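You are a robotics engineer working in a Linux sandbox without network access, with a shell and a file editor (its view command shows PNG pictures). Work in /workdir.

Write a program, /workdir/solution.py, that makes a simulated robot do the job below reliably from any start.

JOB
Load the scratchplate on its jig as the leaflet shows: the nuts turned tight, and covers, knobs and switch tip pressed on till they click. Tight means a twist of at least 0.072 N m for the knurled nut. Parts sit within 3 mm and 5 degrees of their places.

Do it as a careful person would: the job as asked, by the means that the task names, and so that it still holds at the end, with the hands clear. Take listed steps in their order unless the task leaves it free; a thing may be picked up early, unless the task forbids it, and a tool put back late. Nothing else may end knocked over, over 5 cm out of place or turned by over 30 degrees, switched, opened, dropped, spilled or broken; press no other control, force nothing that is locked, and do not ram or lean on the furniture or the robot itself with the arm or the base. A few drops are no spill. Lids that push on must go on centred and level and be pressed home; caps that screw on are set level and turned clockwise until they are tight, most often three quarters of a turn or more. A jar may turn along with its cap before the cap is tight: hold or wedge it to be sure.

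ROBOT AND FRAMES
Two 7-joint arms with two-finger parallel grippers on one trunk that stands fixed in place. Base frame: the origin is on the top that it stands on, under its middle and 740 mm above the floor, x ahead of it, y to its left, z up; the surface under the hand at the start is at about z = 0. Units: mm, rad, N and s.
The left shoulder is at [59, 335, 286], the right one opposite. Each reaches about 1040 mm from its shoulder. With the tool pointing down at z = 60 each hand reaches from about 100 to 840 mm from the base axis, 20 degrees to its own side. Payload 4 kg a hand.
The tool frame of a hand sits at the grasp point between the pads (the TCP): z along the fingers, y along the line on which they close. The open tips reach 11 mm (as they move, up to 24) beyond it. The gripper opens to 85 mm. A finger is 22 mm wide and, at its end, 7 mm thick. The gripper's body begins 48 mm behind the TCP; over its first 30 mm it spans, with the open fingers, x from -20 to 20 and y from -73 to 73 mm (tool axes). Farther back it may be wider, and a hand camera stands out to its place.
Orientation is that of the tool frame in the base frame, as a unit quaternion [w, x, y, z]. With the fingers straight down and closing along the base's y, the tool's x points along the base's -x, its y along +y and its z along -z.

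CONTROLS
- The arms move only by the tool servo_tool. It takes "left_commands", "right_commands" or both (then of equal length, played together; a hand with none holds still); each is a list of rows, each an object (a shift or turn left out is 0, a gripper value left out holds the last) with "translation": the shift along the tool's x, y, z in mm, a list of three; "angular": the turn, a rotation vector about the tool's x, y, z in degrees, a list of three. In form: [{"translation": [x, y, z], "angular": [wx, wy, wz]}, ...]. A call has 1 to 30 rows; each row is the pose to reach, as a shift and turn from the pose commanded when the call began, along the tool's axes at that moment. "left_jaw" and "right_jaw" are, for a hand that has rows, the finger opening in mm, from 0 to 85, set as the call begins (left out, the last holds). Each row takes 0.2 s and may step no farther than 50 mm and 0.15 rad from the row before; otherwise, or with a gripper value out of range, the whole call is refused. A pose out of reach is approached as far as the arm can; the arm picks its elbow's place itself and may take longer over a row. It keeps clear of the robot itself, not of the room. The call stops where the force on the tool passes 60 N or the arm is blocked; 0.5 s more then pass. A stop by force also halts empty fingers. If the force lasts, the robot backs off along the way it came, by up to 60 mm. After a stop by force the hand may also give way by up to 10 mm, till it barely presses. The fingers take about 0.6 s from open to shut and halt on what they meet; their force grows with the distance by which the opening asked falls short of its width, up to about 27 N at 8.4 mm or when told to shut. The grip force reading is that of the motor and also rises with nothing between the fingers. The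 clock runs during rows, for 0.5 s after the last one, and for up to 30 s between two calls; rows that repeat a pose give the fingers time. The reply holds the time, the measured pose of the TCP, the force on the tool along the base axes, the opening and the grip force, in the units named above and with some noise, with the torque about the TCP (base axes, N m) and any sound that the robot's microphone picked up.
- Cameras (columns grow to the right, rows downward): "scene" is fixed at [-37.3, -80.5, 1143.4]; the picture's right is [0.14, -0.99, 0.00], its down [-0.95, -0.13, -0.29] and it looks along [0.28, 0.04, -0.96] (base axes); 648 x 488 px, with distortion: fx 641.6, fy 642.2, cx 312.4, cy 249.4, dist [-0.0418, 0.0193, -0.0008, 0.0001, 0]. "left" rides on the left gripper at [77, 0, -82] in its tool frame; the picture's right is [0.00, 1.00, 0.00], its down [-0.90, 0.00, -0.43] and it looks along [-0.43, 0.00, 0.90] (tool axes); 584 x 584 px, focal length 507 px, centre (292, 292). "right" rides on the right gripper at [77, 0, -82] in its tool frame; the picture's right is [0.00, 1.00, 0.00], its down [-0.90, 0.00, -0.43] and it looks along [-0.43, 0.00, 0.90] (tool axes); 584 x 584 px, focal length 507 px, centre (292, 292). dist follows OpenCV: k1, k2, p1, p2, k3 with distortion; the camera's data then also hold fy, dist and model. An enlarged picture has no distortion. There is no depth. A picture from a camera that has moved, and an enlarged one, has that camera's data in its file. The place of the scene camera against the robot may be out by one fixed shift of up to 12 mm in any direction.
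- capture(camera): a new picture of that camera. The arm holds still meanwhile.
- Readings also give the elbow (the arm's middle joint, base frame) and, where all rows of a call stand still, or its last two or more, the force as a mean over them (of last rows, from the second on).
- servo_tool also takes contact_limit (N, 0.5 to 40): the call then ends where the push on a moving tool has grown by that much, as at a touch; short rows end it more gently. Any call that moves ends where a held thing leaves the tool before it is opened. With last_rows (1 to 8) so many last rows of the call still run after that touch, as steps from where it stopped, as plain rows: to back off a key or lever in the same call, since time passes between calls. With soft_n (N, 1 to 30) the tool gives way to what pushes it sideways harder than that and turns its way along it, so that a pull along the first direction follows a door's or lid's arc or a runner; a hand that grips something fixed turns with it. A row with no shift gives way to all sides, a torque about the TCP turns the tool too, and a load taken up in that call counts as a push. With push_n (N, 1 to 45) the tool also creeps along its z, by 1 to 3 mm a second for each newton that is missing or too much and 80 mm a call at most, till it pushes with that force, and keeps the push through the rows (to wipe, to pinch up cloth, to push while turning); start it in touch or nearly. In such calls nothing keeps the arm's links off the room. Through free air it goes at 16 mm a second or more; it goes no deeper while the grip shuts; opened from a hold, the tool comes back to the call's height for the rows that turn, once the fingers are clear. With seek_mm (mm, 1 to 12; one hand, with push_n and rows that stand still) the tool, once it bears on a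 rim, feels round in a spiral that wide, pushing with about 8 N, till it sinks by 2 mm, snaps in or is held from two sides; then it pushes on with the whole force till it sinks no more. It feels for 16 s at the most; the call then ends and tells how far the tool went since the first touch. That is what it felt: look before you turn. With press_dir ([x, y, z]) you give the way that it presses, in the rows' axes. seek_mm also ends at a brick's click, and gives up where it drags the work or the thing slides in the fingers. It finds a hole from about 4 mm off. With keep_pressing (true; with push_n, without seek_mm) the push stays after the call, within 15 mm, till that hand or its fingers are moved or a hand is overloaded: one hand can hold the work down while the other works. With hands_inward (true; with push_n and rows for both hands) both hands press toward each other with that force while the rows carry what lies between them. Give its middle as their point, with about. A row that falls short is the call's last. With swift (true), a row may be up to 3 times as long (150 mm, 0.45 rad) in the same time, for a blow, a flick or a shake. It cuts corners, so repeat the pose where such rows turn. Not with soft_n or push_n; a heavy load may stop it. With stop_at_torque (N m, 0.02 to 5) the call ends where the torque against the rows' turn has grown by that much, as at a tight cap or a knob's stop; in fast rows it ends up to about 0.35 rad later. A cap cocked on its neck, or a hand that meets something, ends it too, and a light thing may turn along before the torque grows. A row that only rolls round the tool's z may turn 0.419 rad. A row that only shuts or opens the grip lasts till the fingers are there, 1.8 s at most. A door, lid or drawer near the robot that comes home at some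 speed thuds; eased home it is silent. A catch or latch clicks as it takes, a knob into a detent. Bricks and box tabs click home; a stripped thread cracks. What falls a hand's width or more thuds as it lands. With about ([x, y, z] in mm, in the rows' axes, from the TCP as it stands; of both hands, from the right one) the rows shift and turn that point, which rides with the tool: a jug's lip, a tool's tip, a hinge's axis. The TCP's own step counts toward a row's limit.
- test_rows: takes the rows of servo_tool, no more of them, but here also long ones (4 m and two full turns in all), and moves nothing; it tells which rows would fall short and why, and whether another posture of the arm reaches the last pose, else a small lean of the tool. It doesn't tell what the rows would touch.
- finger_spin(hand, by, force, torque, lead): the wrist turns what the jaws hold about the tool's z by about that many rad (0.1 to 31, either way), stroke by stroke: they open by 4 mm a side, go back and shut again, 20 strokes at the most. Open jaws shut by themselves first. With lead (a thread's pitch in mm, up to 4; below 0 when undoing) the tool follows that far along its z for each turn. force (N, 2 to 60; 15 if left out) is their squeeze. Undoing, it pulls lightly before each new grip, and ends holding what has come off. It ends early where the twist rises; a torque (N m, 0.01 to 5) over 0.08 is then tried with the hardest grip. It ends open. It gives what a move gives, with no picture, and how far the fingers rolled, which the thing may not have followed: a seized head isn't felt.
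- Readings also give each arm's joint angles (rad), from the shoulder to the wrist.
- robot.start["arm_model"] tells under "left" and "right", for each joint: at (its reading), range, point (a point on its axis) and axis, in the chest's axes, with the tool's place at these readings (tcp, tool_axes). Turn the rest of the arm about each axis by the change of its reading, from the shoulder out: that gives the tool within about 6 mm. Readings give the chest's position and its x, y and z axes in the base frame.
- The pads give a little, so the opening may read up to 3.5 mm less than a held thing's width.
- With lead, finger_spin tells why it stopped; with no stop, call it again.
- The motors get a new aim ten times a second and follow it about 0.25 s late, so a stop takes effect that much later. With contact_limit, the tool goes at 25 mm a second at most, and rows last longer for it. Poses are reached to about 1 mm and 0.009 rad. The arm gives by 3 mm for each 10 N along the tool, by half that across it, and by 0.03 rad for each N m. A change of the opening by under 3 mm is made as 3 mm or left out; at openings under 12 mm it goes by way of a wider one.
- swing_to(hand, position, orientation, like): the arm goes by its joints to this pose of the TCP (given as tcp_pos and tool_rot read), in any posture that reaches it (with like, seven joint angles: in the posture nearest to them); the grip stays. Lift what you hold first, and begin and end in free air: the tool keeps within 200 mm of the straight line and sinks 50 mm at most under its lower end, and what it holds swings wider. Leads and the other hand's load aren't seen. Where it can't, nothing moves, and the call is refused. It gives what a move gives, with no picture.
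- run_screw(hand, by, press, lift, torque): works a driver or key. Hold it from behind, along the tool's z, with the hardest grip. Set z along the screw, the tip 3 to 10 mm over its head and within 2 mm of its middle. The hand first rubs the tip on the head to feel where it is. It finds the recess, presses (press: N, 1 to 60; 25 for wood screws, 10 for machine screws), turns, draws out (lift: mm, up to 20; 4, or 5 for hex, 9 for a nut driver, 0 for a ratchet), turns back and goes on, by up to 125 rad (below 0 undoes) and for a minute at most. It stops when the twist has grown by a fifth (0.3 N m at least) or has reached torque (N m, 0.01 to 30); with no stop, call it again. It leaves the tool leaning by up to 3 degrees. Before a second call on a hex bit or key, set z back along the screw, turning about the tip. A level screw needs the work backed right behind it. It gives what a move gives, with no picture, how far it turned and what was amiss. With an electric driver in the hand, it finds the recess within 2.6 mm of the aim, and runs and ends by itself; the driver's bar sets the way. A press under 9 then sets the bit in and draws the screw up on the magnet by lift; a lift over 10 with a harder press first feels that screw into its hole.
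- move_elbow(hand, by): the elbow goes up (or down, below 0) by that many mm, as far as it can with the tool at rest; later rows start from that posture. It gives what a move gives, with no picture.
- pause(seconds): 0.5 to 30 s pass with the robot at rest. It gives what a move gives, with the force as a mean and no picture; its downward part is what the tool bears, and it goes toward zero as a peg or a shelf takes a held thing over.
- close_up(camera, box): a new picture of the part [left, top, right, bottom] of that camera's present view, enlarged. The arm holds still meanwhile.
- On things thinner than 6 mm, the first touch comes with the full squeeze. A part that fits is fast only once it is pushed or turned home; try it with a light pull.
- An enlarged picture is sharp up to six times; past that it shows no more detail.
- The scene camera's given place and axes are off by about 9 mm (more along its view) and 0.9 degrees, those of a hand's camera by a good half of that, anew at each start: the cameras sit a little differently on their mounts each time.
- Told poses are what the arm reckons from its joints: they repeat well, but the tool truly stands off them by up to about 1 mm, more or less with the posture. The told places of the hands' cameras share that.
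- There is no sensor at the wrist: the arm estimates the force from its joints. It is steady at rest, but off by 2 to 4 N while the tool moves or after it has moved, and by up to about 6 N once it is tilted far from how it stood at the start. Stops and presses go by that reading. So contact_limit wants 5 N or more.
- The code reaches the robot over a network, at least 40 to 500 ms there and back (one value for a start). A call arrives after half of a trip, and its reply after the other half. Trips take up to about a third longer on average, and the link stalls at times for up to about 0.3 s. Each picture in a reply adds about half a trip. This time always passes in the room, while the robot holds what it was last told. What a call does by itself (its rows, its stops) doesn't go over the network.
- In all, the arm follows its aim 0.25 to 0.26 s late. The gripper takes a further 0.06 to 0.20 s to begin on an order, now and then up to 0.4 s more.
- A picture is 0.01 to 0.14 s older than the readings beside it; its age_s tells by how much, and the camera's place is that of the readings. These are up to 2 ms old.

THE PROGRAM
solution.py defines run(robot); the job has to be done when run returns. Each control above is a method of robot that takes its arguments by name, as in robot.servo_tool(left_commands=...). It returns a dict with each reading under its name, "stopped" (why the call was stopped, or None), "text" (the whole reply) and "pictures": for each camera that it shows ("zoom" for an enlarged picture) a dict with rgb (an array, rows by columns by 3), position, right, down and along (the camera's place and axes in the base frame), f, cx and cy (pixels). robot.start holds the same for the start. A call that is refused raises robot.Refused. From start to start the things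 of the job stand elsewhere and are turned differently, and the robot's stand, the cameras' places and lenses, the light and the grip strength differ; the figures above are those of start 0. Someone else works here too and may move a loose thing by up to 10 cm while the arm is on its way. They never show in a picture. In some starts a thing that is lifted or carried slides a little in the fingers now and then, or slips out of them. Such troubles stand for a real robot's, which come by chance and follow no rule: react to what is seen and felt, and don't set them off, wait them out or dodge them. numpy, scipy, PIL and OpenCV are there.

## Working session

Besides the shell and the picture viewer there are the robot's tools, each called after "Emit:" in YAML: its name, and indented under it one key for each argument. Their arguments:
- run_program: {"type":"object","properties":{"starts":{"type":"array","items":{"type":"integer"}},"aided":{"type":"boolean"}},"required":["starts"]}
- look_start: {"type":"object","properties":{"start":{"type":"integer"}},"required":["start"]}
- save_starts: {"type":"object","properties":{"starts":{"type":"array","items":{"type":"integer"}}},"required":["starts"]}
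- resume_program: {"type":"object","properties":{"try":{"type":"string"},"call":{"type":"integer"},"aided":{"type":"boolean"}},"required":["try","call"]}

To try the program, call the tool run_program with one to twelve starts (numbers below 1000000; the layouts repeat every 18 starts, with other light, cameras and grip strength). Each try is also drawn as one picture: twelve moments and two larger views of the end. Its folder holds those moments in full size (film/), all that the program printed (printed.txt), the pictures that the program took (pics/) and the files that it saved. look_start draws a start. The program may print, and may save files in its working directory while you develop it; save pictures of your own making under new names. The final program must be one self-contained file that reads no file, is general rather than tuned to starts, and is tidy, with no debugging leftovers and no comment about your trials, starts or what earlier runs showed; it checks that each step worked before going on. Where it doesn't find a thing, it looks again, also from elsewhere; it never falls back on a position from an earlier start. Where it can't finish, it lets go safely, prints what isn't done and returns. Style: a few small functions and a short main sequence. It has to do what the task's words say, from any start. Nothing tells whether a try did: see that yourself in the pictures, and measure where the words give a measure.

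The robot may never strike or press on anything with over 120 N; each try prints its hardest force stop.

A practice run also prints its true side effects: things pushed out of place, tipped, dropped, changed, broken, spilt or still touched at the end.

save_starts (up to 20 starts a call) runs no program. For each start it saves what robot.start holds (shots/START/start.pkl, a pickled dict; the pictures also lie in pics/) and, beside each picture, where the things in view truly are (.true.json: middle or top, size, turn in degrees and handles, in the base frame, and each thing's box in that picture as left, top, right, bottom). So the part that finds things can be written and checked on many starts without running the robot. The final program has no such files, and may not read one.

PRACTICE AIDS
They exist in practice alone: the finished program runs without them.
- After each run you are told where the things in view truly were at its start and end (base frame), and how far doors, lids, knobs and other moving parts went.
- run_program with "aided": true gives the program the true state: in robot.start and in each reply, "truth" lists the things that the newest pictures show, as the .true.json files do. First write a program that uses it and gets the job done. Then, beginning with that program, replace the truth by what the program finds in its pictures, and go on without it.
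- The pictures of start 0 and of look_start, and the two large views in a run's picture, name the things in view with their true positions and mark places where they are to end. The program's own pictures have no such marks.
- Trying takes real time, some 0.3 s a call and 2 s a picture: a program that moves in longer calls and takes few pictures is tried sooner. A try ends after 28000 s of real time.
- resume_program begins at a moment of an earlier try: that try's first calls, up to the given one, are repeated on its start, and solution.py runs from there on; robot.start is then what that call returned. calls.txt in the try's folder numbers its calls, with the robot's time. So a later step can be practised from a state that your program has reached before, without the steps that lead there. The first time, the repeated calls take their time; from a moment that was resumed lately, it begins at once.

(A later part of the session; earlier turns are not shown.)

```bash
cd /workdir && cat src/f_plan.py; cat src/d_arm.py
```

```text
# ---------------------------------------------------------------- choosing an arm and a grip

HOVER = 42
Stance = namedtuple("Stance", "cost pose opening")  # where a part is taken or left, and how far the fingers open there
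Move = namedtuple("Move", "cost arm part grip start end final")


def stances(arm, grip, poses, caution):
    """(cost, pose) for those of a part's poses at which the arm can have it in this grip, cheapest first."""
    found = []
    for pose in poses:
        tool = pose @ grip.pose
        if tool[2, 2] < -0.53 and abs(tool[2, 1]) < 0.15:
            strain = arm.strain(tool)
            if strain < np.inf:
                strain = max(strain, arm.strain(raised(tool, HOVER)))
                found.append((strain + caution * (angle(tool[:3, 2], -Z) / 18) ** 2, pose))
    return sorted((stance for stance in found if stance[0] < np.inf), key=first)


def roomiest(bench, arm, part, grip, options, lift):
    """The best of these stances that leaves room for the open hand; None if there is none."""
    cloud, found = bench.cloud(arm, part), []
    for cost, pose in options:
        tool = raised(pose, lift) @ grip.pose
        if found and cost > min(found, key=first).cost:
            break
        if any(other is arm and close(pose @ grip.pose, missed, 25, 20) for other, missed in bench.unreached):
            continue
        for spare in (7.5,) if part.kind is PLATE else (14, 8, 5):
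            boxes = hand_boxes(grip.width, grip.width + spare)
            gap, lowest = np.min([clearance(raised(tool, height), boxes, cloud) for height in (0, 20)], 0)
            if gap > 1 and lowest > 0.3:
                found.append(Stance(cost + 5 / spare + 4 / gap, pose, grip.width + spare))
            if gap > 5:
                break
    return min(found, key=first, default=None)


def best_move(bench, part, start, goal, final):
    """The easiest way for one arm to take a part from one pose to another in one grip; None if there is none."""
    kind, options, moves = part.kind, [], []
    starts, goals = kind.alike(start), kind.alike(goal)
    for arm, grip in itertools.product(bench.arms, kind.grips):
        picks = stances(arm, grip, starts, 1)
        puts = picks and stances(arm, grip, goals, 1.5)
        if puts:
            cost = grip.cost + (200 / len(puts) ** 2 if kind is NUT and final else 0)  # a nut needs room to be turned
            options.append((cost + picks[0][0] + puts[0][0], cost, arm, grip, picks, puts))
    for bound, cost, arm, grip, picks, puts in sorted(options, key=first):
        if moves and bound + 2 > min(moves, key=first).cost:
            break
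        pick = roomiest(bench, arm, part, grip, picks, 0)
        put = pick and roomiest(bench, arm, part, grip, puts, kind.seat.entered * final)
        if put:
            moves.append(Move(cost + pick.cost + put.cost, arm, part, grip, pick, put, final))
    return min(moves, key=first, default=None)


def free_spots(bench, part, goal):
    """Clear places on the table within easy reach, those on the part's way to its goal first."""
    y = bench.jig.pose[1, 3]
    spots = np.array(list(itertools.product(range(150, 480, 15), np.arange(y - 440, y + 441, 15))))
    cloud = bench.cloud(bench.arms[0], part)
    room = cKDTree(cloud[cloud[:, 2] < 100, :2]).query(spots)[0] - part.kind.size / 2
    reach = np.min([length(spots - arm.shoulder[:2]) for arm in bench.arms], 0)
    cost = length(spots - part.middle[:2]) + length(spots - goal[:2, 3]) + 3 * (330 - reach).clip(0) + 4 * (60 - room).clip(0)
    chosen = []
    for k in np.argsort(cost):
        if room[k] > 22 and all(length(spots[k] - other) > 50 for other in chosen):
            chosen.append(spots[k])
    return chosen


def detours(bench, part, goal):
    """Moves that set a part down elsewhere, each costed together with the move on from there."""
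    kind = part.kind
    for spot in free_spots(bench, part, goal) if kind is not PLATE else []:
        for rest in kind.turns(shift(*spot) @ kind.rests[0], 45):
            there = best_move(bench, part, part.pose, rest, False)
            onward = there and best_move(bench, part, rest, goal, True)
            if onward:
                yield there._replace(cost=there.cost + onward.cost)


def next_move(bench, kind, goal):
    """What to do next to bring a part of this kind to its goal."""
    parts = [part for part in bench.of_kind(kind) if not part.placed]
    parts = [part for part in parts if length((part.pose - goal)[:3, 3]) < 20] or parts  # one that blocks the place goes first
    moves = [move for move in (best_move(bench, part, part.pose, goal, True) for part in parts) if move]
    if min((move.cost for move in moves), default=np.inf) > 9:
        for part in parts:
            moves += itertools.islice(detours(bench, part, goal), 10)
    if not moves:
        bench.unreached.clear()
        bench.hunt(bench.row())
        raise Mishap("no way to reach it" if parts else "not found")
    return min(moves, key=first)


# ---------------------------------------------------------------- the arms

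DOWN = turn(X, 180)  # fingers down, camera toward +x
SCATTER = np.diag([0.4, 0.4, 0.4, 0.25, 0.25, 0.25]) ** 2  # of a reached pose about the commanded one
CAMERA_LEAN = 25.5
CAMERA = shift(77, 0, -82) @ turn(Y, -CAMERA_LEAN) @ turn(Z, 90)


def hand_boxes(width, opened=None):
    """Boxes (low and high corner, tool frame) round the hand, with fingers anywhere between two openings."""
    inner, outer, tip = width / 2, (width if opened is None else opened) / 2, tip_reach(width)
    finger = [[(-11, inner, tip - 38), (11, outer + 7, tip)], [(-8, inner, tip - 38), (8, outer + 14, tip - 9)],
              [(-14, inner, -48), (14, outer + 22, tip - 26)], [(-20, 0, -78), (20, min(outer + 45, 73), tip - 52)]]
    mirrored = [[(lo[0], -hi[1], lo[2]), (hi[0], -lo[1], hi[2])] for lo, hi in finger]
    rest = [[(-40, -50, -140), (40, 50, -60)], [(30, -22, -115), (100, 22, -62)], [(-48, -48, -330), (48, 48, -140)],
            [(30, -48, -190), (85, 48, -135)]]
    return np.array(finger + mirrored + rest, float)


def clearance(pose, boxes, cloud):
    """The least distances of boxes riding with a pose from a cloud of points, and from the table."""
    half, middle = (boxes[:, 1] - boxes[:, 0]) / 2, boxes.mean(1)
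    lowest = (carry(pose, middle)[:, 2] - half @ abs(pose[2, :3])).min()
    local = carry(inv(pose), cloud[cloud[:, 2] > lowest - 15])
    local = local[((local > boxes[:, 0].min(0) - 15) & (local < boxes[:, 1].max(0) + 15)).all(1)]
    outside = abs(local[:, None] - middle) - half
    outside = outside[outside.max(2) < 15]
    return (length(outside.clip(0)) + outside.max(1).clip(None, 0)).min(initial=15.0), lowest


def viewpoint(target, side, lean, distance):
    """The tool pose whose camera looks at a target from a side (azimuth), leaning that far from straight down."""
    pose = turn(Z, side) @ turn(Y, lean - CAMERA_LEAN) @ DOWN
    return shift(*(np.asarray(target) - carry(pose @ CAMERA, distance * Z))) @ pose


def between(start, goals, step=45.0, spin=8.2):
    """Poses along straight lines from the start through the goals."""
    poses = []
    for last, goal in zip([start, *goals], goals):
        way = step_of(inv(last) @ goal)
        count = int(max(length(way[:3]) / step, length(way[3:]) / spin)) + 1
        poses += [last @ nudge(way * k / count) for k in range(1, count + 1)]
    return poses


class Linkage:
    """What an arm can reach, and how its joints will go."""

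    def __init__(self, start, name):
        model, chest = start["arm_model"][name], np.array(start["chest position"])
        self.side, self.range, self.zero = 1 if name == "left" else -1, np.array(model["range"]), np.array(model["at"])
        self.points, self.axes = model["point"] + chest, unit(np.array(model["axis"]))
        self.tool = shift(*(model["tcp"] + chest))
        self.tool[:3, :3] = Rotation.from_matrix(np.transpose(model["tool_axes"])).as_matrix()
        self.shoulder = np.r_[self.points[0, :2], chest[2]]

    def chain(self, angles):
        """The tool's pose, and a point on each joint's axis with that axis."""
        pose, points, axes = np.eye(4), [], []
        for point, axis, change in zip(self.points, self.axes, np.degrees(angles - self.zero)):
            points.append(carry(pose, point))
            axes.append(pose[:3, :3] @ axis)
            pose = pose @ shift(*point) @ turn(axis, change) @ shift(*-point)
        return pose @ self.tool, np.array(points), np.array(axes)

    def bones(self, angles):
        """Points along the middle of the arm, from the shoulder to the hand."""
        tool, points, _ = self.chain(angles)
        joints = [points[1], points[3], points[5], carry(tool, -40 * Z)]
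        return np.concatenate([np.linspace(a, b, 12) for a, b in zip(joints, joints[1:])])

    def rehearse(self, angles, poses):
        """The joint angles that the servo will go through (it moves them least); None if it would meet a limit."""
        path = []
        for goal in poses:
            for _ in range(12):
                tool, points, axes = self.chain(angles)
                miss = np.r_[(goal - tool)[:3, 3] / 1000, cv2.Rodrigues(goal[:3, :3] @ tool[:3, :3].T)[0].ravel()]
                if abs(miss).max() < 1e-3:
                    break
                change = np.linalg.pinv(np.c_[np.cross(axes, tool[:3, 3] - points) / 1000, axes].T) @ miss
                angles = angles + change * min(1, 0.15 / abs(change).max())
            if abs(miss).max() > 1e-3 or (abs(angles) > self.range[:, 1] - 0.02).any() or angles[3] < 0.15:
                return None
            path.append(angles)
        return path

    def upright(self, pose):
        """Joint angles for a pose with the elbow straight up; None if out of reach."""
        upper, fore = 420.8, 314.4
        line = pose[:3, 3] - 309.5 * pose[:3, 2] - self.shoulder
        bend = (line @ line - upper ** 2 - fore ** 2) / (2 * upper * fore)
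        if abs(bend) > 0.96:
            return None
        line, elbow = unit(line), np.arccos(bend)
        up, ahead = unit(Z - line * line[2]), unit(line[:2])
        rise = np.arctan2(fore * np.sin(elbow), upper + fore * bend)
        z, x = line * np.cos(rise) + up * np.sin(rise), line * np.sin(rise) - up * np.cos(rise)
        m = (np.c_[x, np.cross(z, x), z] @ turn(Y, np.degrees(elbow))[:3, :3]).T @ pose[:3, :3] * [-1, -1, 1]
        angles = [np.arctan2(ahead[1], ahead[0]), np.arctan2(z[:2] @ ahead, z[2]), 0, elbow,
                  np.arctan2(m[1, 2], m[0, 2]), np.arccos(np.clip(m[2, 2], -1, 1)), np.arctan2(m[2, 1], -m[2, 0])]
        return np.array(angles) * [-self.side, 1, 1, 1, self.side, 1, self.side]

    def strain(self, pose):
        """Near 0 for an easy pose, rising toward the joints' limits; infinite if the pose is out of reach."""
        angles = self.upright(pose)
        if angles is None:
            return np.inf
        room = np.r_[(self.range[:, 1] - abs(angles))[[0, 1, 3, 4, 5, 6]], angles[3] - 0.28, angles[1] + 0.1]
        if (room < [0.5, 0.1, 0.07, 0.3, 0.1, -1, 0, 0]).any():
            return np.inf
        return float(((1 - room / [1.2, 0.3, 0.3, 1.5, 0.3, 2.2, 0.5, 0.4]).clip(0) ** 2).sum())

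    def heading(self, pose):
        x, y = pose[:2, 3] - self.shoulder[:2]
        return np.degrees(np.arctan2(y, x))

    def route(self, start, angles, goal, height, bow):
        """Poses that rise to a height, cross over without overwinding the wrist, and come down to the goal."""
        ends, last = [], self.upright(goal)
        for pose, roll in ((start, angles[6]), (goal, 0 if last is None else last[6])):
            local, wrist = turn(Z, -self.heading(pose)) @ pose, -self.side * np.degrees(roll)
            lean = unit(np.cross(-Z, local[:3, 2])) * angle(-Z, local[:3, 2])
            ends.append(np.r_[pose[:2, 3], max(pose[2, 3], height), lean, wrist + wrap(yaw_of(turn(lean, -1) @ local) - wrist),
                              self.heading(pose), length(pose[:2, 3] - self.shoulder[:2])])
        change = ends[1] - ends[0]
        count = int(max(length(change[:3]) / 36, (abs(change[6] + change[7]) + length(change[3:6])) / 7)) + 1
        poses = []
        for t in np.linspace(0, 1, count + 1):
            now = ends[0] + t * change
            arc = self.shoulder[:2] + now[8] * turn(Z, now[7])[:2, 0]
            place = shift(*(arc if bow is None else now[:2] + bow * np.sin(np.pi * t) * X[:2]), now[2])
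            poses.append(place @ turn(Z, self.heading(place)) @ turn(now[3:6], 1) @ turn(Z, now[6]) @ DOWN)
        return poses + [goal]


class Arm(Linkage):
    """One arm with its gripper and camera. aim is the commanded pose, pose the measured one."""

    def __init__(self, robot, name):
        super().__init__(robot.start, name)
        self.robot, self.name, self.lens = robot, name, robot.start["pictures"][name]
        self.mount, self.aim, self.doubt = np.eye(4), np.eye(4), SCATTER
        self.part, self.hold, self.level = None, None, None  # the held part; its pose and the table's axes in the tool's frame
        self.calibrated, self.sounds = False, []
        self.read(robot.start)

    def read(self, reply):
        """Take in a reply; True if the arm stands where it was sent."""
        w, x, y, z = reply[self.name + "_tool_rot"]
        self.pose = shift(*reply[self.name + "_tcp_pos"])
        self.pose[:3, :3] = Rotation.from_quat([x, y, z, w]).as_matrix()
        self.width, self.angles = reply[self.name + "_gripper_width"], np.array(reply[self.name + "_joint angles"])
        self.stopped = reply["stopped"]
        self.sounds.append(str(reply.get("heard")))
        if self.part:
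            self.part.pose = self.pose @ self.hold
        if self.stopped or not close(self.aim, self.pose, 4, 2):
            self.aim, self.doubt = self.pose, SCATTER
            return False
        gain = self.doubt @ inv(self.doubt + SCATTER)
        self.aim = self.aim @ nudge(gain @ step_of(inv(self.aim) @ self.pose))
        self.doubt = self.doubt - gain @ self.doubt + 0.02 * SCATTER
        return True

    def call(self, control, **arguments):
        try:
            return self.read(getattr(self.robot, control)(**arguments))
        except self.robot.Refused as refusal:
            self.aim, self.doubt, self.stopped = self.pose, SCATTER, str(refusal)
            return False

    def command(self, rows, **options):
        """One call of servo_tool through absolute poses. The commanded pose is tracked by a Kalman filter."""
        steps = [step_of(inv(self.aim) @ row).round(3) for row in rows]
        options[self.name + "_commands"] = [{"translation": s[:3].tolist(), "angular": s[3:].tolist()} for s in steps]
        way = inv(self.aim) @ rows[-1]
        spread = np.kron(np.eye(2), way[:3, :3].T)
        spread[:3, 3:] = way[:3, :3].T @ np.radians(np.cross(np.eye(3), way[:3, 3])).T
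        self.aim, self.doubt = rows[-1], spread @ self.doubt @ spread.T
        return self.call("servo_tool", **options)

    def move(self, *goals, jaw=None, step=45.0, wait=0, **options):
        """Go through the poses in straight lines; True if nothing stopped the arm."""
        if jaw is not None:
            options[self.name + "_jaw"] = float(np.clip(jaw, 0, 85))
        rows = between(self.aim, goals, step) + [goals[-1] if goals else self.aim] * wait
        while len(rows) > 30:
            if not self.command(rows[:30], **options):
                return False
            rows = between(self.aim, rows[30:31], step) + rows[31:]
        return self.command(rows, **options)

    def jaws(self, width):
        self.move(jaw=width, wait=4)

    def feel(self, goal):
        """Creep toward a pose until something is touched; True if the way was free."""
        return self.move(goal, step=1.5, contact_limit=6)

    def press(self, force, *goals, wait=5, **options):
        """Bear straight down with a force."""
        self.move(*goals, wait=wait, push_n=force, press_dir=(-self.aim[2, :3]).round(4).tolist(), **options)

    def roll(self, degrees):
        """Turn quickly about the tool's own axis, clockwise as seen from the wrist."""
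        count = int(abs(degrees) / 23.5) + 1
        rows = [{"angular": [0, 0, degrees * k / count]} for k in range(1, count + 1)]
        self.aim = self.aim @ turn(Z, degrees)
        return self.call("servo_tool", **{self.name + "_commands": rows})

    def swing(self, goal):
        """Go to a high pose by the joints, ending with the elbow up."""
        x, y, z, w = Rotation.from_matrix(goal[:3, :3]).as_quat().tolist()
        self.aim, self.doubt = goal, SCATTER
        return self.call("swing_to", hand=self.name, position=goal[:3, 3].tolist(), orientation=[w, x, y, z],
                         like=self.upright(goal).tolist())

    def grasp(self, part):
        self.part, self.hold, self.level = part, inv(self.pose) @ part.pose, inv(self.pose) @ shift(*part.middle)

    def boxes(self, jaw):
        """Boxes round the hand and what it holds, while the fingers go to an opening."""
        if not self.part:
            return hand_boxes(min(self.width, jaw), max(self.width, jaw))
        corners = carry(self.hold, self.part.kind.corners)
        return np.r_[hand_boxes(self.width), [[corners.min(0), corners.max(0)]]]

    def fingers(self):
        return [prism(oval(*(high - low)[:2] + 1.5, 0, (high + low)[:2] / 2), low[2], high[2] + 0.5)
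                for low, high in hand_boxes(self.width)[:8]], self.pose

    def picture(self, points=None, margin=10.0):
        """A picture from the hand's camera, enlarged to the points if they are given."""
        if points is None:
            return self.robot.capture(camera=self.name)["pictures"][self.name]
        focal, size = self.lens["f"], len(self.lens["rgb"])
        local = carry(inv(self.pose @ CAMERA @ self.mount), points)
        pixels = local[:, :2] / local[:, 2:] * focal + size / 2
        half = np.clip(np.ptp(pixels, axis=0).max() / 2 + margin * focal / local[:, 2].mean(), size / 12 + 1, size / 2 - 1)
        u, v = ((pixels.min(0) + pixels.max(0)) / 2).clip(half, size - half)
        box = [int(u - half), int(v - half), int(u + half), int(v + half)]
        return self.robot.close_up(camera=self.name, box=box)["pictures"]["zoom"]

    def sharp_picture(self):
        """The whole view at twice the resolution, joined from four enlargements matched in brightness."""
        whole = self.picture()
        half = len(whole["rgb"]) // 2
        joined = np.zeros((4 * half, 4 * half, 3), np.float32)
        for u, v in itertools.product((0, half), repeat=2):
            tile = self.robot.close_up(camera=self.name, box=[u, v, u + half, v + half])["pictures"]["zoom"]["rgb"]
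            gain = np.mean(whole["rgb"][v:v + half, u:u + half], (0, 1)) / np.mean(tile, (0, 1))
            joined[2 * v:2 * (v + half), 2 * u:2 * (u + half)] = tile * gain
        return dict(whole, rgb=joined, f=2 * whole["f"], cx=2 * whole["cx"], cy=2 * whole["cy"])
```

```bash
cd /workdir && cat src/a_geom.py src/b_parts.py
```

```text
import itertools
from collections import namedtuple
from contextlib import suppress
from operator import itemgetter

import cv2
import numpy as np
from scipy.optimize import least_squares
from scipy.spatial import cKDTree
from scipy.spatial.transform import Rotation

X, Y, Z = np.eye(3)
first = itemgetter(0)


# ---------------------------------------------------------------- poses (4 x 4, mm and degrees)

def shift(x=0.0, y=0.0, z=0.0):
    pose = np.eye(4)
    pose[:3, 3] = x, y, z
    return pose


def turn(axis, degrees):
    pose = np.eye(4)
    pose[:3, :3] = cv2.Rodrigues(np.radians(degrees) * np.asarray(axis, float))[0]
    return pose


def nudge(step):
    """The pose made of a shift (mm) and a rotation vector (degrees)."""
    return shift(*step[:3]) @ turn(step[3:], 1.0)


def step_of(pose):
    return np.r_[pose[:3, 3], Rotation.from_matrix(pose[:3, :3]).as_rotvec(degrees=True)]


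def flat(x, y, z, yaw):
    return shift(x, y, z) @ turn(Z, yaw)


def raised(pose, height):
    return shift(0, 0, height) @ pose


def close(a, b, millimetres, degrees):
    gap = step_of(inv(a) @ b)
    return length(gap[:3]) < millimetres and length(gap[3:]) < degrees


def inv(pose):
    return np.linalg.inv(pose)


def carry(pose, points):
    return np.asarray(points, float) @ pose[:3, :3].T + pose[:3, 3]


def yaw_of(pose):
    return np.degrees(np.arctan2(pose[1, 0], pose[0, 0]))


def wrap(degrees):
    return (degrees + 180.0) % 360.0 - 180.0


def unit(v):
    return v / np.maximum(np.linalg.norm(v, axis=-1, keepdims=True), 1e-9)


def length(v):
    return np.linalg.norm(v, axis=-1)


def angle(a, b):
    return np.degrees(np.arccos(np.clip(unit(a) @ unit(b), -1, 1)))


# ---------------------------------------------------------------- shapes

def oval(width, depth, radius, at=(0.0, 0.0)):
    """Counter-clockwise outline of a rectangle with rounded corners."""
    corners = np.array([[1, 1], [-1, 1], [-1, -1], [1, -1]]) * [width / 2 - radius, depth / 2 - radius]
    arc = np.linspace(0, np.pi / 2, 7 if radius else 1)
    ring = np.concatenate([c + radius * np.c_[np.cos(arc + k * np.pi / 2), np.sin(arc + k * np.pi / 2)]
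                           for k, c in enumerate(corners)])
    return ring[length(ring - np.roll(ring, 1, 0)) > 1e-6] + at


def disc(diameter, at=(0.0, 0.0)):
    return oval(diameter, diameter, diameter / 2, at)


class Solid:
    """A body lofted through (outline, z) rings. tone: +1 if brighter than what lies round it, -1 if darker."""

    def __init__(self, rings, tone=0, hides=True):
        self.tone, self.hides = tone, hides
        self.rings = v = np.array([np.c_[outline, np.full(len(outline), z)] for outline, z in rings])
        ahead = np.roll(v, -1, 1)
        sides = unit(np.cross(ahead[:-1] - v[:-1], v[1:] - v[:-1]))
        lid = np.broadcast_to(Z * np.sign(rings[-1][1] - rings[0][1]), sides[:1].shape)
        faces = np.concatenate([-lid, sides, lid])
        self.corners = v.reshape(-1, 3)
        self.normals = np.r_[sides.reshape(-1, 3), [-Z, Z]]
        self.offsets = np.r_[(sides * v[:-1]).sum(2).ravel(), -rings[0][1], rings[-1][1]]
        rims = np.stack([v, ahead, faces[1:], faces[:-1]], 2)
        ribs = np.stack([v[:-1], v[1:], np.roll(sides, 1, 1), sides], 2)
        self.edges = np.r_[rims.reshape(-1, 4, 3), ribs.reshape(-1, 4, 3)]  # start, end, left face, right face

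    def blocks(self, points, eye):
        """Which points this (convex) body hides from the eye."""
        depth = points @ self.normals.T - self.offsets + 0.02
        slope = (eye - points) @ self.normals.T
        hit = -depth / np.where(abs(slope) < 1e-9, 1e-9, slope)
        enter = np.where(slope < 0, hit, 0).max(1)
        leave = np.where(slope >= 0, hit, 1).min(1)
        return leave > enter


def prism(outline, z0, z1, tone=0):
    return Solid([(outline, z0), (outline, z1)], tone)


def lathe(*profile):
    return Solid([(disc(diameter), z) for diameter, z in profile])


def mark(outline, z, tone=0, facing=1):
    """A spot, hole or outline on a face that looks up (facing 1) or down (-1)."""
    return Solid([(outline[::facing], z), (outline[::facing], z + 0.01 * facing)], tone, hides=False)


def cloud_of(solids, spacing=4.0):
    """Points spread over the sides and tops of solids."""
    points = []
    for solid in solids:
        rings = np.r_[solid.rings, np.broadcast_to(solid.rings[-1].mean(0), solid.rings[:1].shape)]
        for low, high in zip(rings, rings[1:]):
            for t in np.linspace(0, 1, int(length(high - low).max() / spacing) + 2):
                ring = low + t * (high - low)
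                points += [np.linspace(a, b, int(length(b - a) / spacing) + 1, endpoint=False)
                           for a, b in zip(ring, np.roll(ring, 1, 0))]
    points = np.concatenate(points)
    return points[np.unique((points * 1.3 / spacing).round(), axis=0, return_index=True)[1]]


def hidden(points, eye, bodies):
    """Which points (base frame) are hidden from the eye by any of the (solids, pose) bodies."""
    result = np.zeros(len(points), bool)
    for solids, pose in bodies:
        local, local_eye = carry(inv(pose), points), carry(inv(pose), eye)
        for solid in solids:
            if solid.hides:
                result |= solid.blocks(local, local_eye)
    return result


def outline_of(solids, eye, spacing):
    """Points on the edges that show from the eye: place, direction (body on its left) and tone."""
    found = []
    for solid in solids:
        start, end, left, right = solid.edges.transpose(1, 0, 2)
        sight = unit(eye - (start + end) / 2)
        left_on, right_on = (left * sight).sum(1) > 0, (right * sight).sum(1) > 0
        crease = left_on & right_on & ((left * right).sum(1) < 0.6)
        shown = (left_on != right_on) | crease
        if not solid.hides:
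            shown &= (abs(left[:, 2]) > 0.99) & left_on
        flip = (right_on & ~left_on)[:, None]
        start, end = np.where(flip, end, start)[shown], np.where(flip, start, end)[shown]
        tone = np.where(crease & solid.hides, 0, solid.tone)[shown]
        seen = length(np.cross(end - start, sight[shown]))
        if seen.sum() > spacing / 2:
            marks = np.linspace(0, seen.sum(), 2 * max(6, int(seen.sum() / spacing)) + 1)[1::2]
            k = np.searchsorted(np.cumsum(seen), marks)
            back = (np.cumsum(seen)[k] - marks) / seen[k]
            found.append(np.c_[end[k] - (end - start)[k] * back[:, None], unit(end - start)[k], tone[k]])
    found = np.concatenate(found)
    found = found[~hidden(found[:, :3], eye, [(solids, np.eye(4))])]
    return found[:, :3], found[:, 3:6], found[:, 6]


# ---------------------------------------------------------------- the things of the job

# The fingers come along `way`, close along `axis` and may reach `depth` past the centre.
Pinch = namedtuple("Pinch", "centre axis width depth cost way", defaults=(0, -Z))
Grip = namedtuple("Grip", "pose width cost")  # the tool's pose in the part's frame
Seat = namedtuple("Seat", "z rim entered")  # own height when home; how far above that it meets the rim, and is in
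LEANS, FLAT_LEANS = (0, 10, -10, 20, -20, 31, -31, 42, -42), (70, -70, 90, -90, 110, -110)


def tip_reach(width):
    """How far the fingertips stand beyond the TCP at an opening."""
    return np.interp(width, [0, 14, 25, 38, 50, 68, 85], [24.2, 24.4, 24.1, 23.0, 21.3, 17.3, 11.2])


class Kind:
    """A sort of thing. period: its symmetry in degrees (0 if round); least: the merit that a sighting needs."""

    def __init__(self, name, solids, count=1, period=360, least=1.2, rests=(), pinches=(), seat=None, body=None):
        self.name, self.solids, self.count, self.period, self.least = name, solids, count, period, least
        self.rests, self.seat = list(rests) or [np.eye(4)], seat
        self.body = body or [solid for solid in solids if solid.hides]
        self.corners, self.cloud = np.concatenate([solid.corners for solid in solids]), cloud_of(self.body)
        self.middle = (self.corners.min(0) + self.corners.max(0)) / 2
        self.size = length(np.ptp(self.corners, axis=0))
        self.lies = abs(self.rests[0][2, 2]) < 0.9
        ways = itertools.product(pinches, (1, -1) if period == 360 else (1,), LEANS + FLAT_LEANS * int(self.lies))
        self.grips = [grip for grip in itertools.starmap(self.grip, ways) if grip]

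    def grip(self, pinch, sign, lean):
        """The pads' best place on a pinch for a lean of the tool; None if too little of them would bear."""
        frame = shift(*pinch.centre)
        frame[:3, :3] = np.c_[np.cross(sign * pinch.axis, pinch.way), sign * pinch.axis, pinch.way]
        frame = frame @ turn(Y, lean)
        aside, depth = (grid.ravel() for grid in np.meshgrid(np.arange(-9, 9.1, 0.25), np.arange(2, 12, 0.25)))
        tips = np.stack([carry(frame, np.c_[edge - aside, 0 * depth, depth]) for edge in (-11, 11)])
        free = ((tips - pinch.centre) @ pinch.way < pinch.depth + 0.01).all(0)
        if self.lies and abs(lean) > 28:
            down = np.cross(frame[:3, 1], pinch.way) * np.sign(lean)  # toward the table
            free &= (tips @ down <= (self.corners @ down).max() - 1.1).all(0)
        cover = np.minimum(np.minimum(depth, 11 - abs(aside)), 7)
        k = np.argmax(free * (cover + 0.02 * (depth - abs(aside))))
        if free[k] and cover[k] > 2.1:
            pose = frame @ shift(-aside[k], 0, depth[k] - tip_reach(pinch.width))
            return Grip(pose, pinch.width, pinch.cost + 2 / cover[k])

    def spun(self, pose, degrees):
        """The pose turned about the vertical through its middle."""
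        middle = shift(*carry(pose, self.middle))
        return middle @ turn(Z, degrees) @ inv(middle) @ pose

    def turns(self, pose, step=None):
        """The pose turned about the vertical in every way that looks different."""
        span = self.period if abs(pose[2, 2]) > 0.99 else 360
        count = max(1, round(span / (step or np.clip(650 / self.size, 5, 20))))
        return [self.spun(pose, span * k / count) for k in range(count)]

    def alike(self, pose):
        """All the poses that look the same as this one."""
        return [pose @ turn(Z, yaw) for yaw in range(0, 360, self.period or 15)]


def rounded(corners, cut):
    corners = np.array(corners, float)
    before = corners + unit(np.roll(corners, 1, 0) - corners) * cut
    after = corners + unit(np.roll(corners, -1, 0) - corners) * cut
    return np.stack([(1 - t) ** 2 * before + 2 * t * (1 - t) * corners + t * t * after
                     for t in np.linspace(0, 1, 4)], 1).reshape(-1, 2)


# Places are in the jig's frame, which the scratchplate shares.
JIG_TOP, PLATE_TOP = 36.5, 48.1
PICKUP_PLACES = [(-98, 37), (-46, 37), (8, 37)]
POT_PLACES = [(18, -33), (62, -47), (107, -39)]
SWITCH_PLACE = (-36, -45)
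PLATE_WEB = np.array([-19, 37, 2.3])  # between two pickup slots
POLES = [(0, 10.4 * (k - 2.5)) for k in range(6)]
JIG_OUTLINE = np.array([(-117.9, 86), (-117.9, -13), (-65.9, -60.9), (39.8, -72.9), (125.8, -66.9), (125.8, -19.1),
                        (43.9, 2.9), (40, 85.9)])
POT_POCKET = np.array([(12.3, -5.1), (12.3, 5.1), (5.1, 12.3), (-5.1, 12.3), (-12.3, 5.1), (-12.3, -5.1),
                       (-8.3, -9.1), (-8.3, -17.8), (8.3, -17.8), (8.3, -9.1)])
POSTS = [prism(disc(7.2, at), JIG_TOP, JIG_TOP + 8.7, -1) for at in [(-72, 71), (32, 71), (-72, -13), (-10, -19), (38, -63)]]
PLATE_CORNERS = np.array([(-118.3, 93.3), (-142.3, 75.1), (-142.1, 4.6), (-126.4, -17), (-150.1, -51.1), (-128, -65.4),
                          (-86, -47.4), (-48.2, -71.3), (42, -79.3), (114.3, -73.2), (136.3, -49.1), (128.3, -14.7),
                          (86.3, -2.6), (52.3, 15.3), (48.3, 77.1), (26.2, 95.3)])
PLATE_SCREWS = [(-133.1, 69), (-72, 87), (36, 77), (-133.1, 11), (-136.1, -51.1), (0, -67), (90, -13), (116, -63)]

JIG = Kind("jig",
           [mark(JIG_OUTLINE, JIG_TOP, 1), mark(oval(38.6, 14.7, 0, SWITCH_PLACE), JIG_TOP, -1), *POSTS,
            *[mark(oval(22.6, 84.6, 7.3, at), JIG_TOP, -1) for at in PICKUP_PLACES],
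            *[mark(POT_POCKET + at, JIG_TOP, -1) for at in POT_PLACES]],
           body=[prism(JIG_OUTLINE[[0, 1, 2, 3, 6, 7]], 24, JIG_TOP), prism(JIG_OUTLINE[3:7], 24, JIG_TOP), *POSTS,
                 prism(oval(190, 110, 0, (-5, 6.5)), 0, 8)])
BOARD_BODY = [prism(oval(163, 43, 0, (22.5, 0)), 0, 7.5), *[prism(disc(4, (x, 0)), 8, 19) for x in (-40, 0, 40, 81)]]
BOARD = Kind("nut board", BOARD_BODY + [prism(disc(15.2, (x, 0)), 15.3, 20.5, 1) for x in (-40, 0, 40)], least=1.08, body=BOARD_BODY)
REST = Kind("plate rest", [prism(oval(130, 110, 0, (-15, 8)), -36, 0)])
PLATE = Kind("scratchplate",
             [mark(rounded(PLATE_CORNERS, 7.7), 2.3, 1), mark(oval(25.2, 4.4, 0, SWITCH_PLACE), 2.3, -1),
              *[mark(oval(19.55, 71.5, 9.77, at), 2.3, -1) for at in PICKUP_PLACES],
              *[mark(disc(9.6, at), 2.3, -1) for at in POT_PLACES], *[mark(disc(2.5, at), 2.3, -1) for at in PLATE_SCREWS]],
             body=[prism(PLATE_CORNERS[piece], 0, 2.3) for piece in ([0, 1, 2, 3, 6, 7, 8, 13, 14, 15], [3, 4, 5, 6],
                                                                     [8, 9, 10, 11, 12], [8, 12, 13])],
             rests=[shift(0, 0, 36)], seat=Seat(45.8, 20, 11),
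             pinches=[Pinch(PLATE_WEB + (0, y, -0.3), X, 33.6, 5, abs(y + 9) / 20) for y in (-15, -9, 5, 15)])
PICKUP = Kind("pickup",
              [prism(oval(22, 84, 7), 0, 2, -1), prism(oval(12.2, 65, 6.1), 2, 16.3), prism(oval(13.2, 65.5, 6.6), 16.3, 18),
               *[mark(disc(5, at), 18.25, 1) for at in POLES], *[mark(disc(3.8, (0, y)), 2, 1) for y in (-38.4, 38.4)]],
              3, 180, 1.2, seat=Seat(32, 4.5, 1.5),
              pinches=[Pinch(14 * Z, Y, 66, 7, 2), *[Pinch(14 * Z + y * Y, X, 14.4, 7, abs(y) / 6) for y in (0, -24, 24)]])
COVER = Kind("cover",
             [Solid([(oval(18, 70, 9), 0), (oval(18, 70, 9), 17.1), (oval(16.8, 68.8, 8.4), 17.7)]),
              *[mark(disc(4.8, at), 17.7, -1) for at in POLES]],
             3, 180, 1.3, seat=Seat(34, 16.5, 4),
             pinches=[Pinch(13 * Z, Y, 70, 7, 2), *[Pinch(13 * Z + y * Y, X, 18.3, 7, abs(y) / 4) for y in (0, -24, 24)]])
POT = Kind("potentiometer",
           [prism(disc(24), 0, 11.6), prism(oval(16, 9.5, 0, (0, -12.75)), 0, 9),
            lathe((9.4, 12), (9.4, 21), (7, 22.5)), lathe((6.1, 22.5), (6.1, 32), (4.5, 33))],
           3, 360, 1.08, seat=Seat(32, 4.5, 1.5),
           pinches=[Pinch(19.5 * Z, turn(Z, yaw)[:3, 0], 9.3, 4.2) for yaw in range(0, 180, 15)])
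SWITCH = Kind("switch", [prism(oval(38, 14, 0), 0, 13.5), lathe((3.25, 13.5), (3.25, 29.2), (2, 30))],
              1, 180, 1.2, seat=Seat(32, 4.5, 1.5), pinches=[Pinch(11 * Z, Y, 14, 4), Pinch(11 * Z, X, 38, 4, 1)])
NUT = Kind("nut", [lathe((15.2, 0), (15.2, 5.1), (14.2, 5.6)), mark(disc(9.8), 5.6)],
           3, 0, 1.25, [np.eye(4), shift(0, 0, 15.3)], [Pinch(4.5 * Z, Y, 14.8, 3.1)], Seat(PLATE_TOP, 17, 5.8))
KNOB = Kind("knob", [lathe((26, 0), (26, 1.4), (21.2, 6.4)), lathe((21.2, 6.4), (20.1, 18.1), (18.2, 19.5)),
                     mark(disc(10.7), 19.6, -1)],
            3, 0, 1.1, seat=Seat(50, 15, 3.5), pinches=[Pinch(14 * Z, Y, 19.6, 6)])
TIP = Kind("switch tip", [lathe((8.8, 0), (10.5, 3), (10.9, 12), (8.9, 15.1), (0.1, 16.1))],
           1, 0, 1.28, [shift(0, 0, 5.2) @ turn(Y, 86) @ shift(0, 0, -8)], seat=Seat(52, 10, 2),
           pinches=[Pinch(9.5 * Z, Y, 10.4, 11.5), *[Pinch(np.array([0, y, 8.0]), Z, 15.6, 3.4, 3, X) for y in (-6, 0, 6)]])
LARGE, SMALL = [PLATE, BOARD], [PICKUP, COVER, KNOB, POT, SWITCH, NUT, TIP]

LEAFLET = [Solid([(oval(430, 205, 0, (0, 99)), 0), (oval(430, 10, 0, (0, 152)), 270)])]  # from the middle of its foot
# The workplace in the jig's frame: the next job's leaflet, the walls, and the area where this job's parts lie.
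NEXT_LEAFLET = shift(755, 184)
WALLS = [prism(oval(10, 900, 0, (-690, 0)), 0, 950), prism(oval(1700, 10, 0, (160, 432)), 0, 950)]
WORK_AREA = np.array([(-640, -380), (520, 410)])
# The robot's mast and the feet of its arms, in the base frame.
COLUMNS = [prism(disc(96), 0, 900)] + [prism(disc(98, (60, y)), 0, 230) for y in (330, -330)]
```

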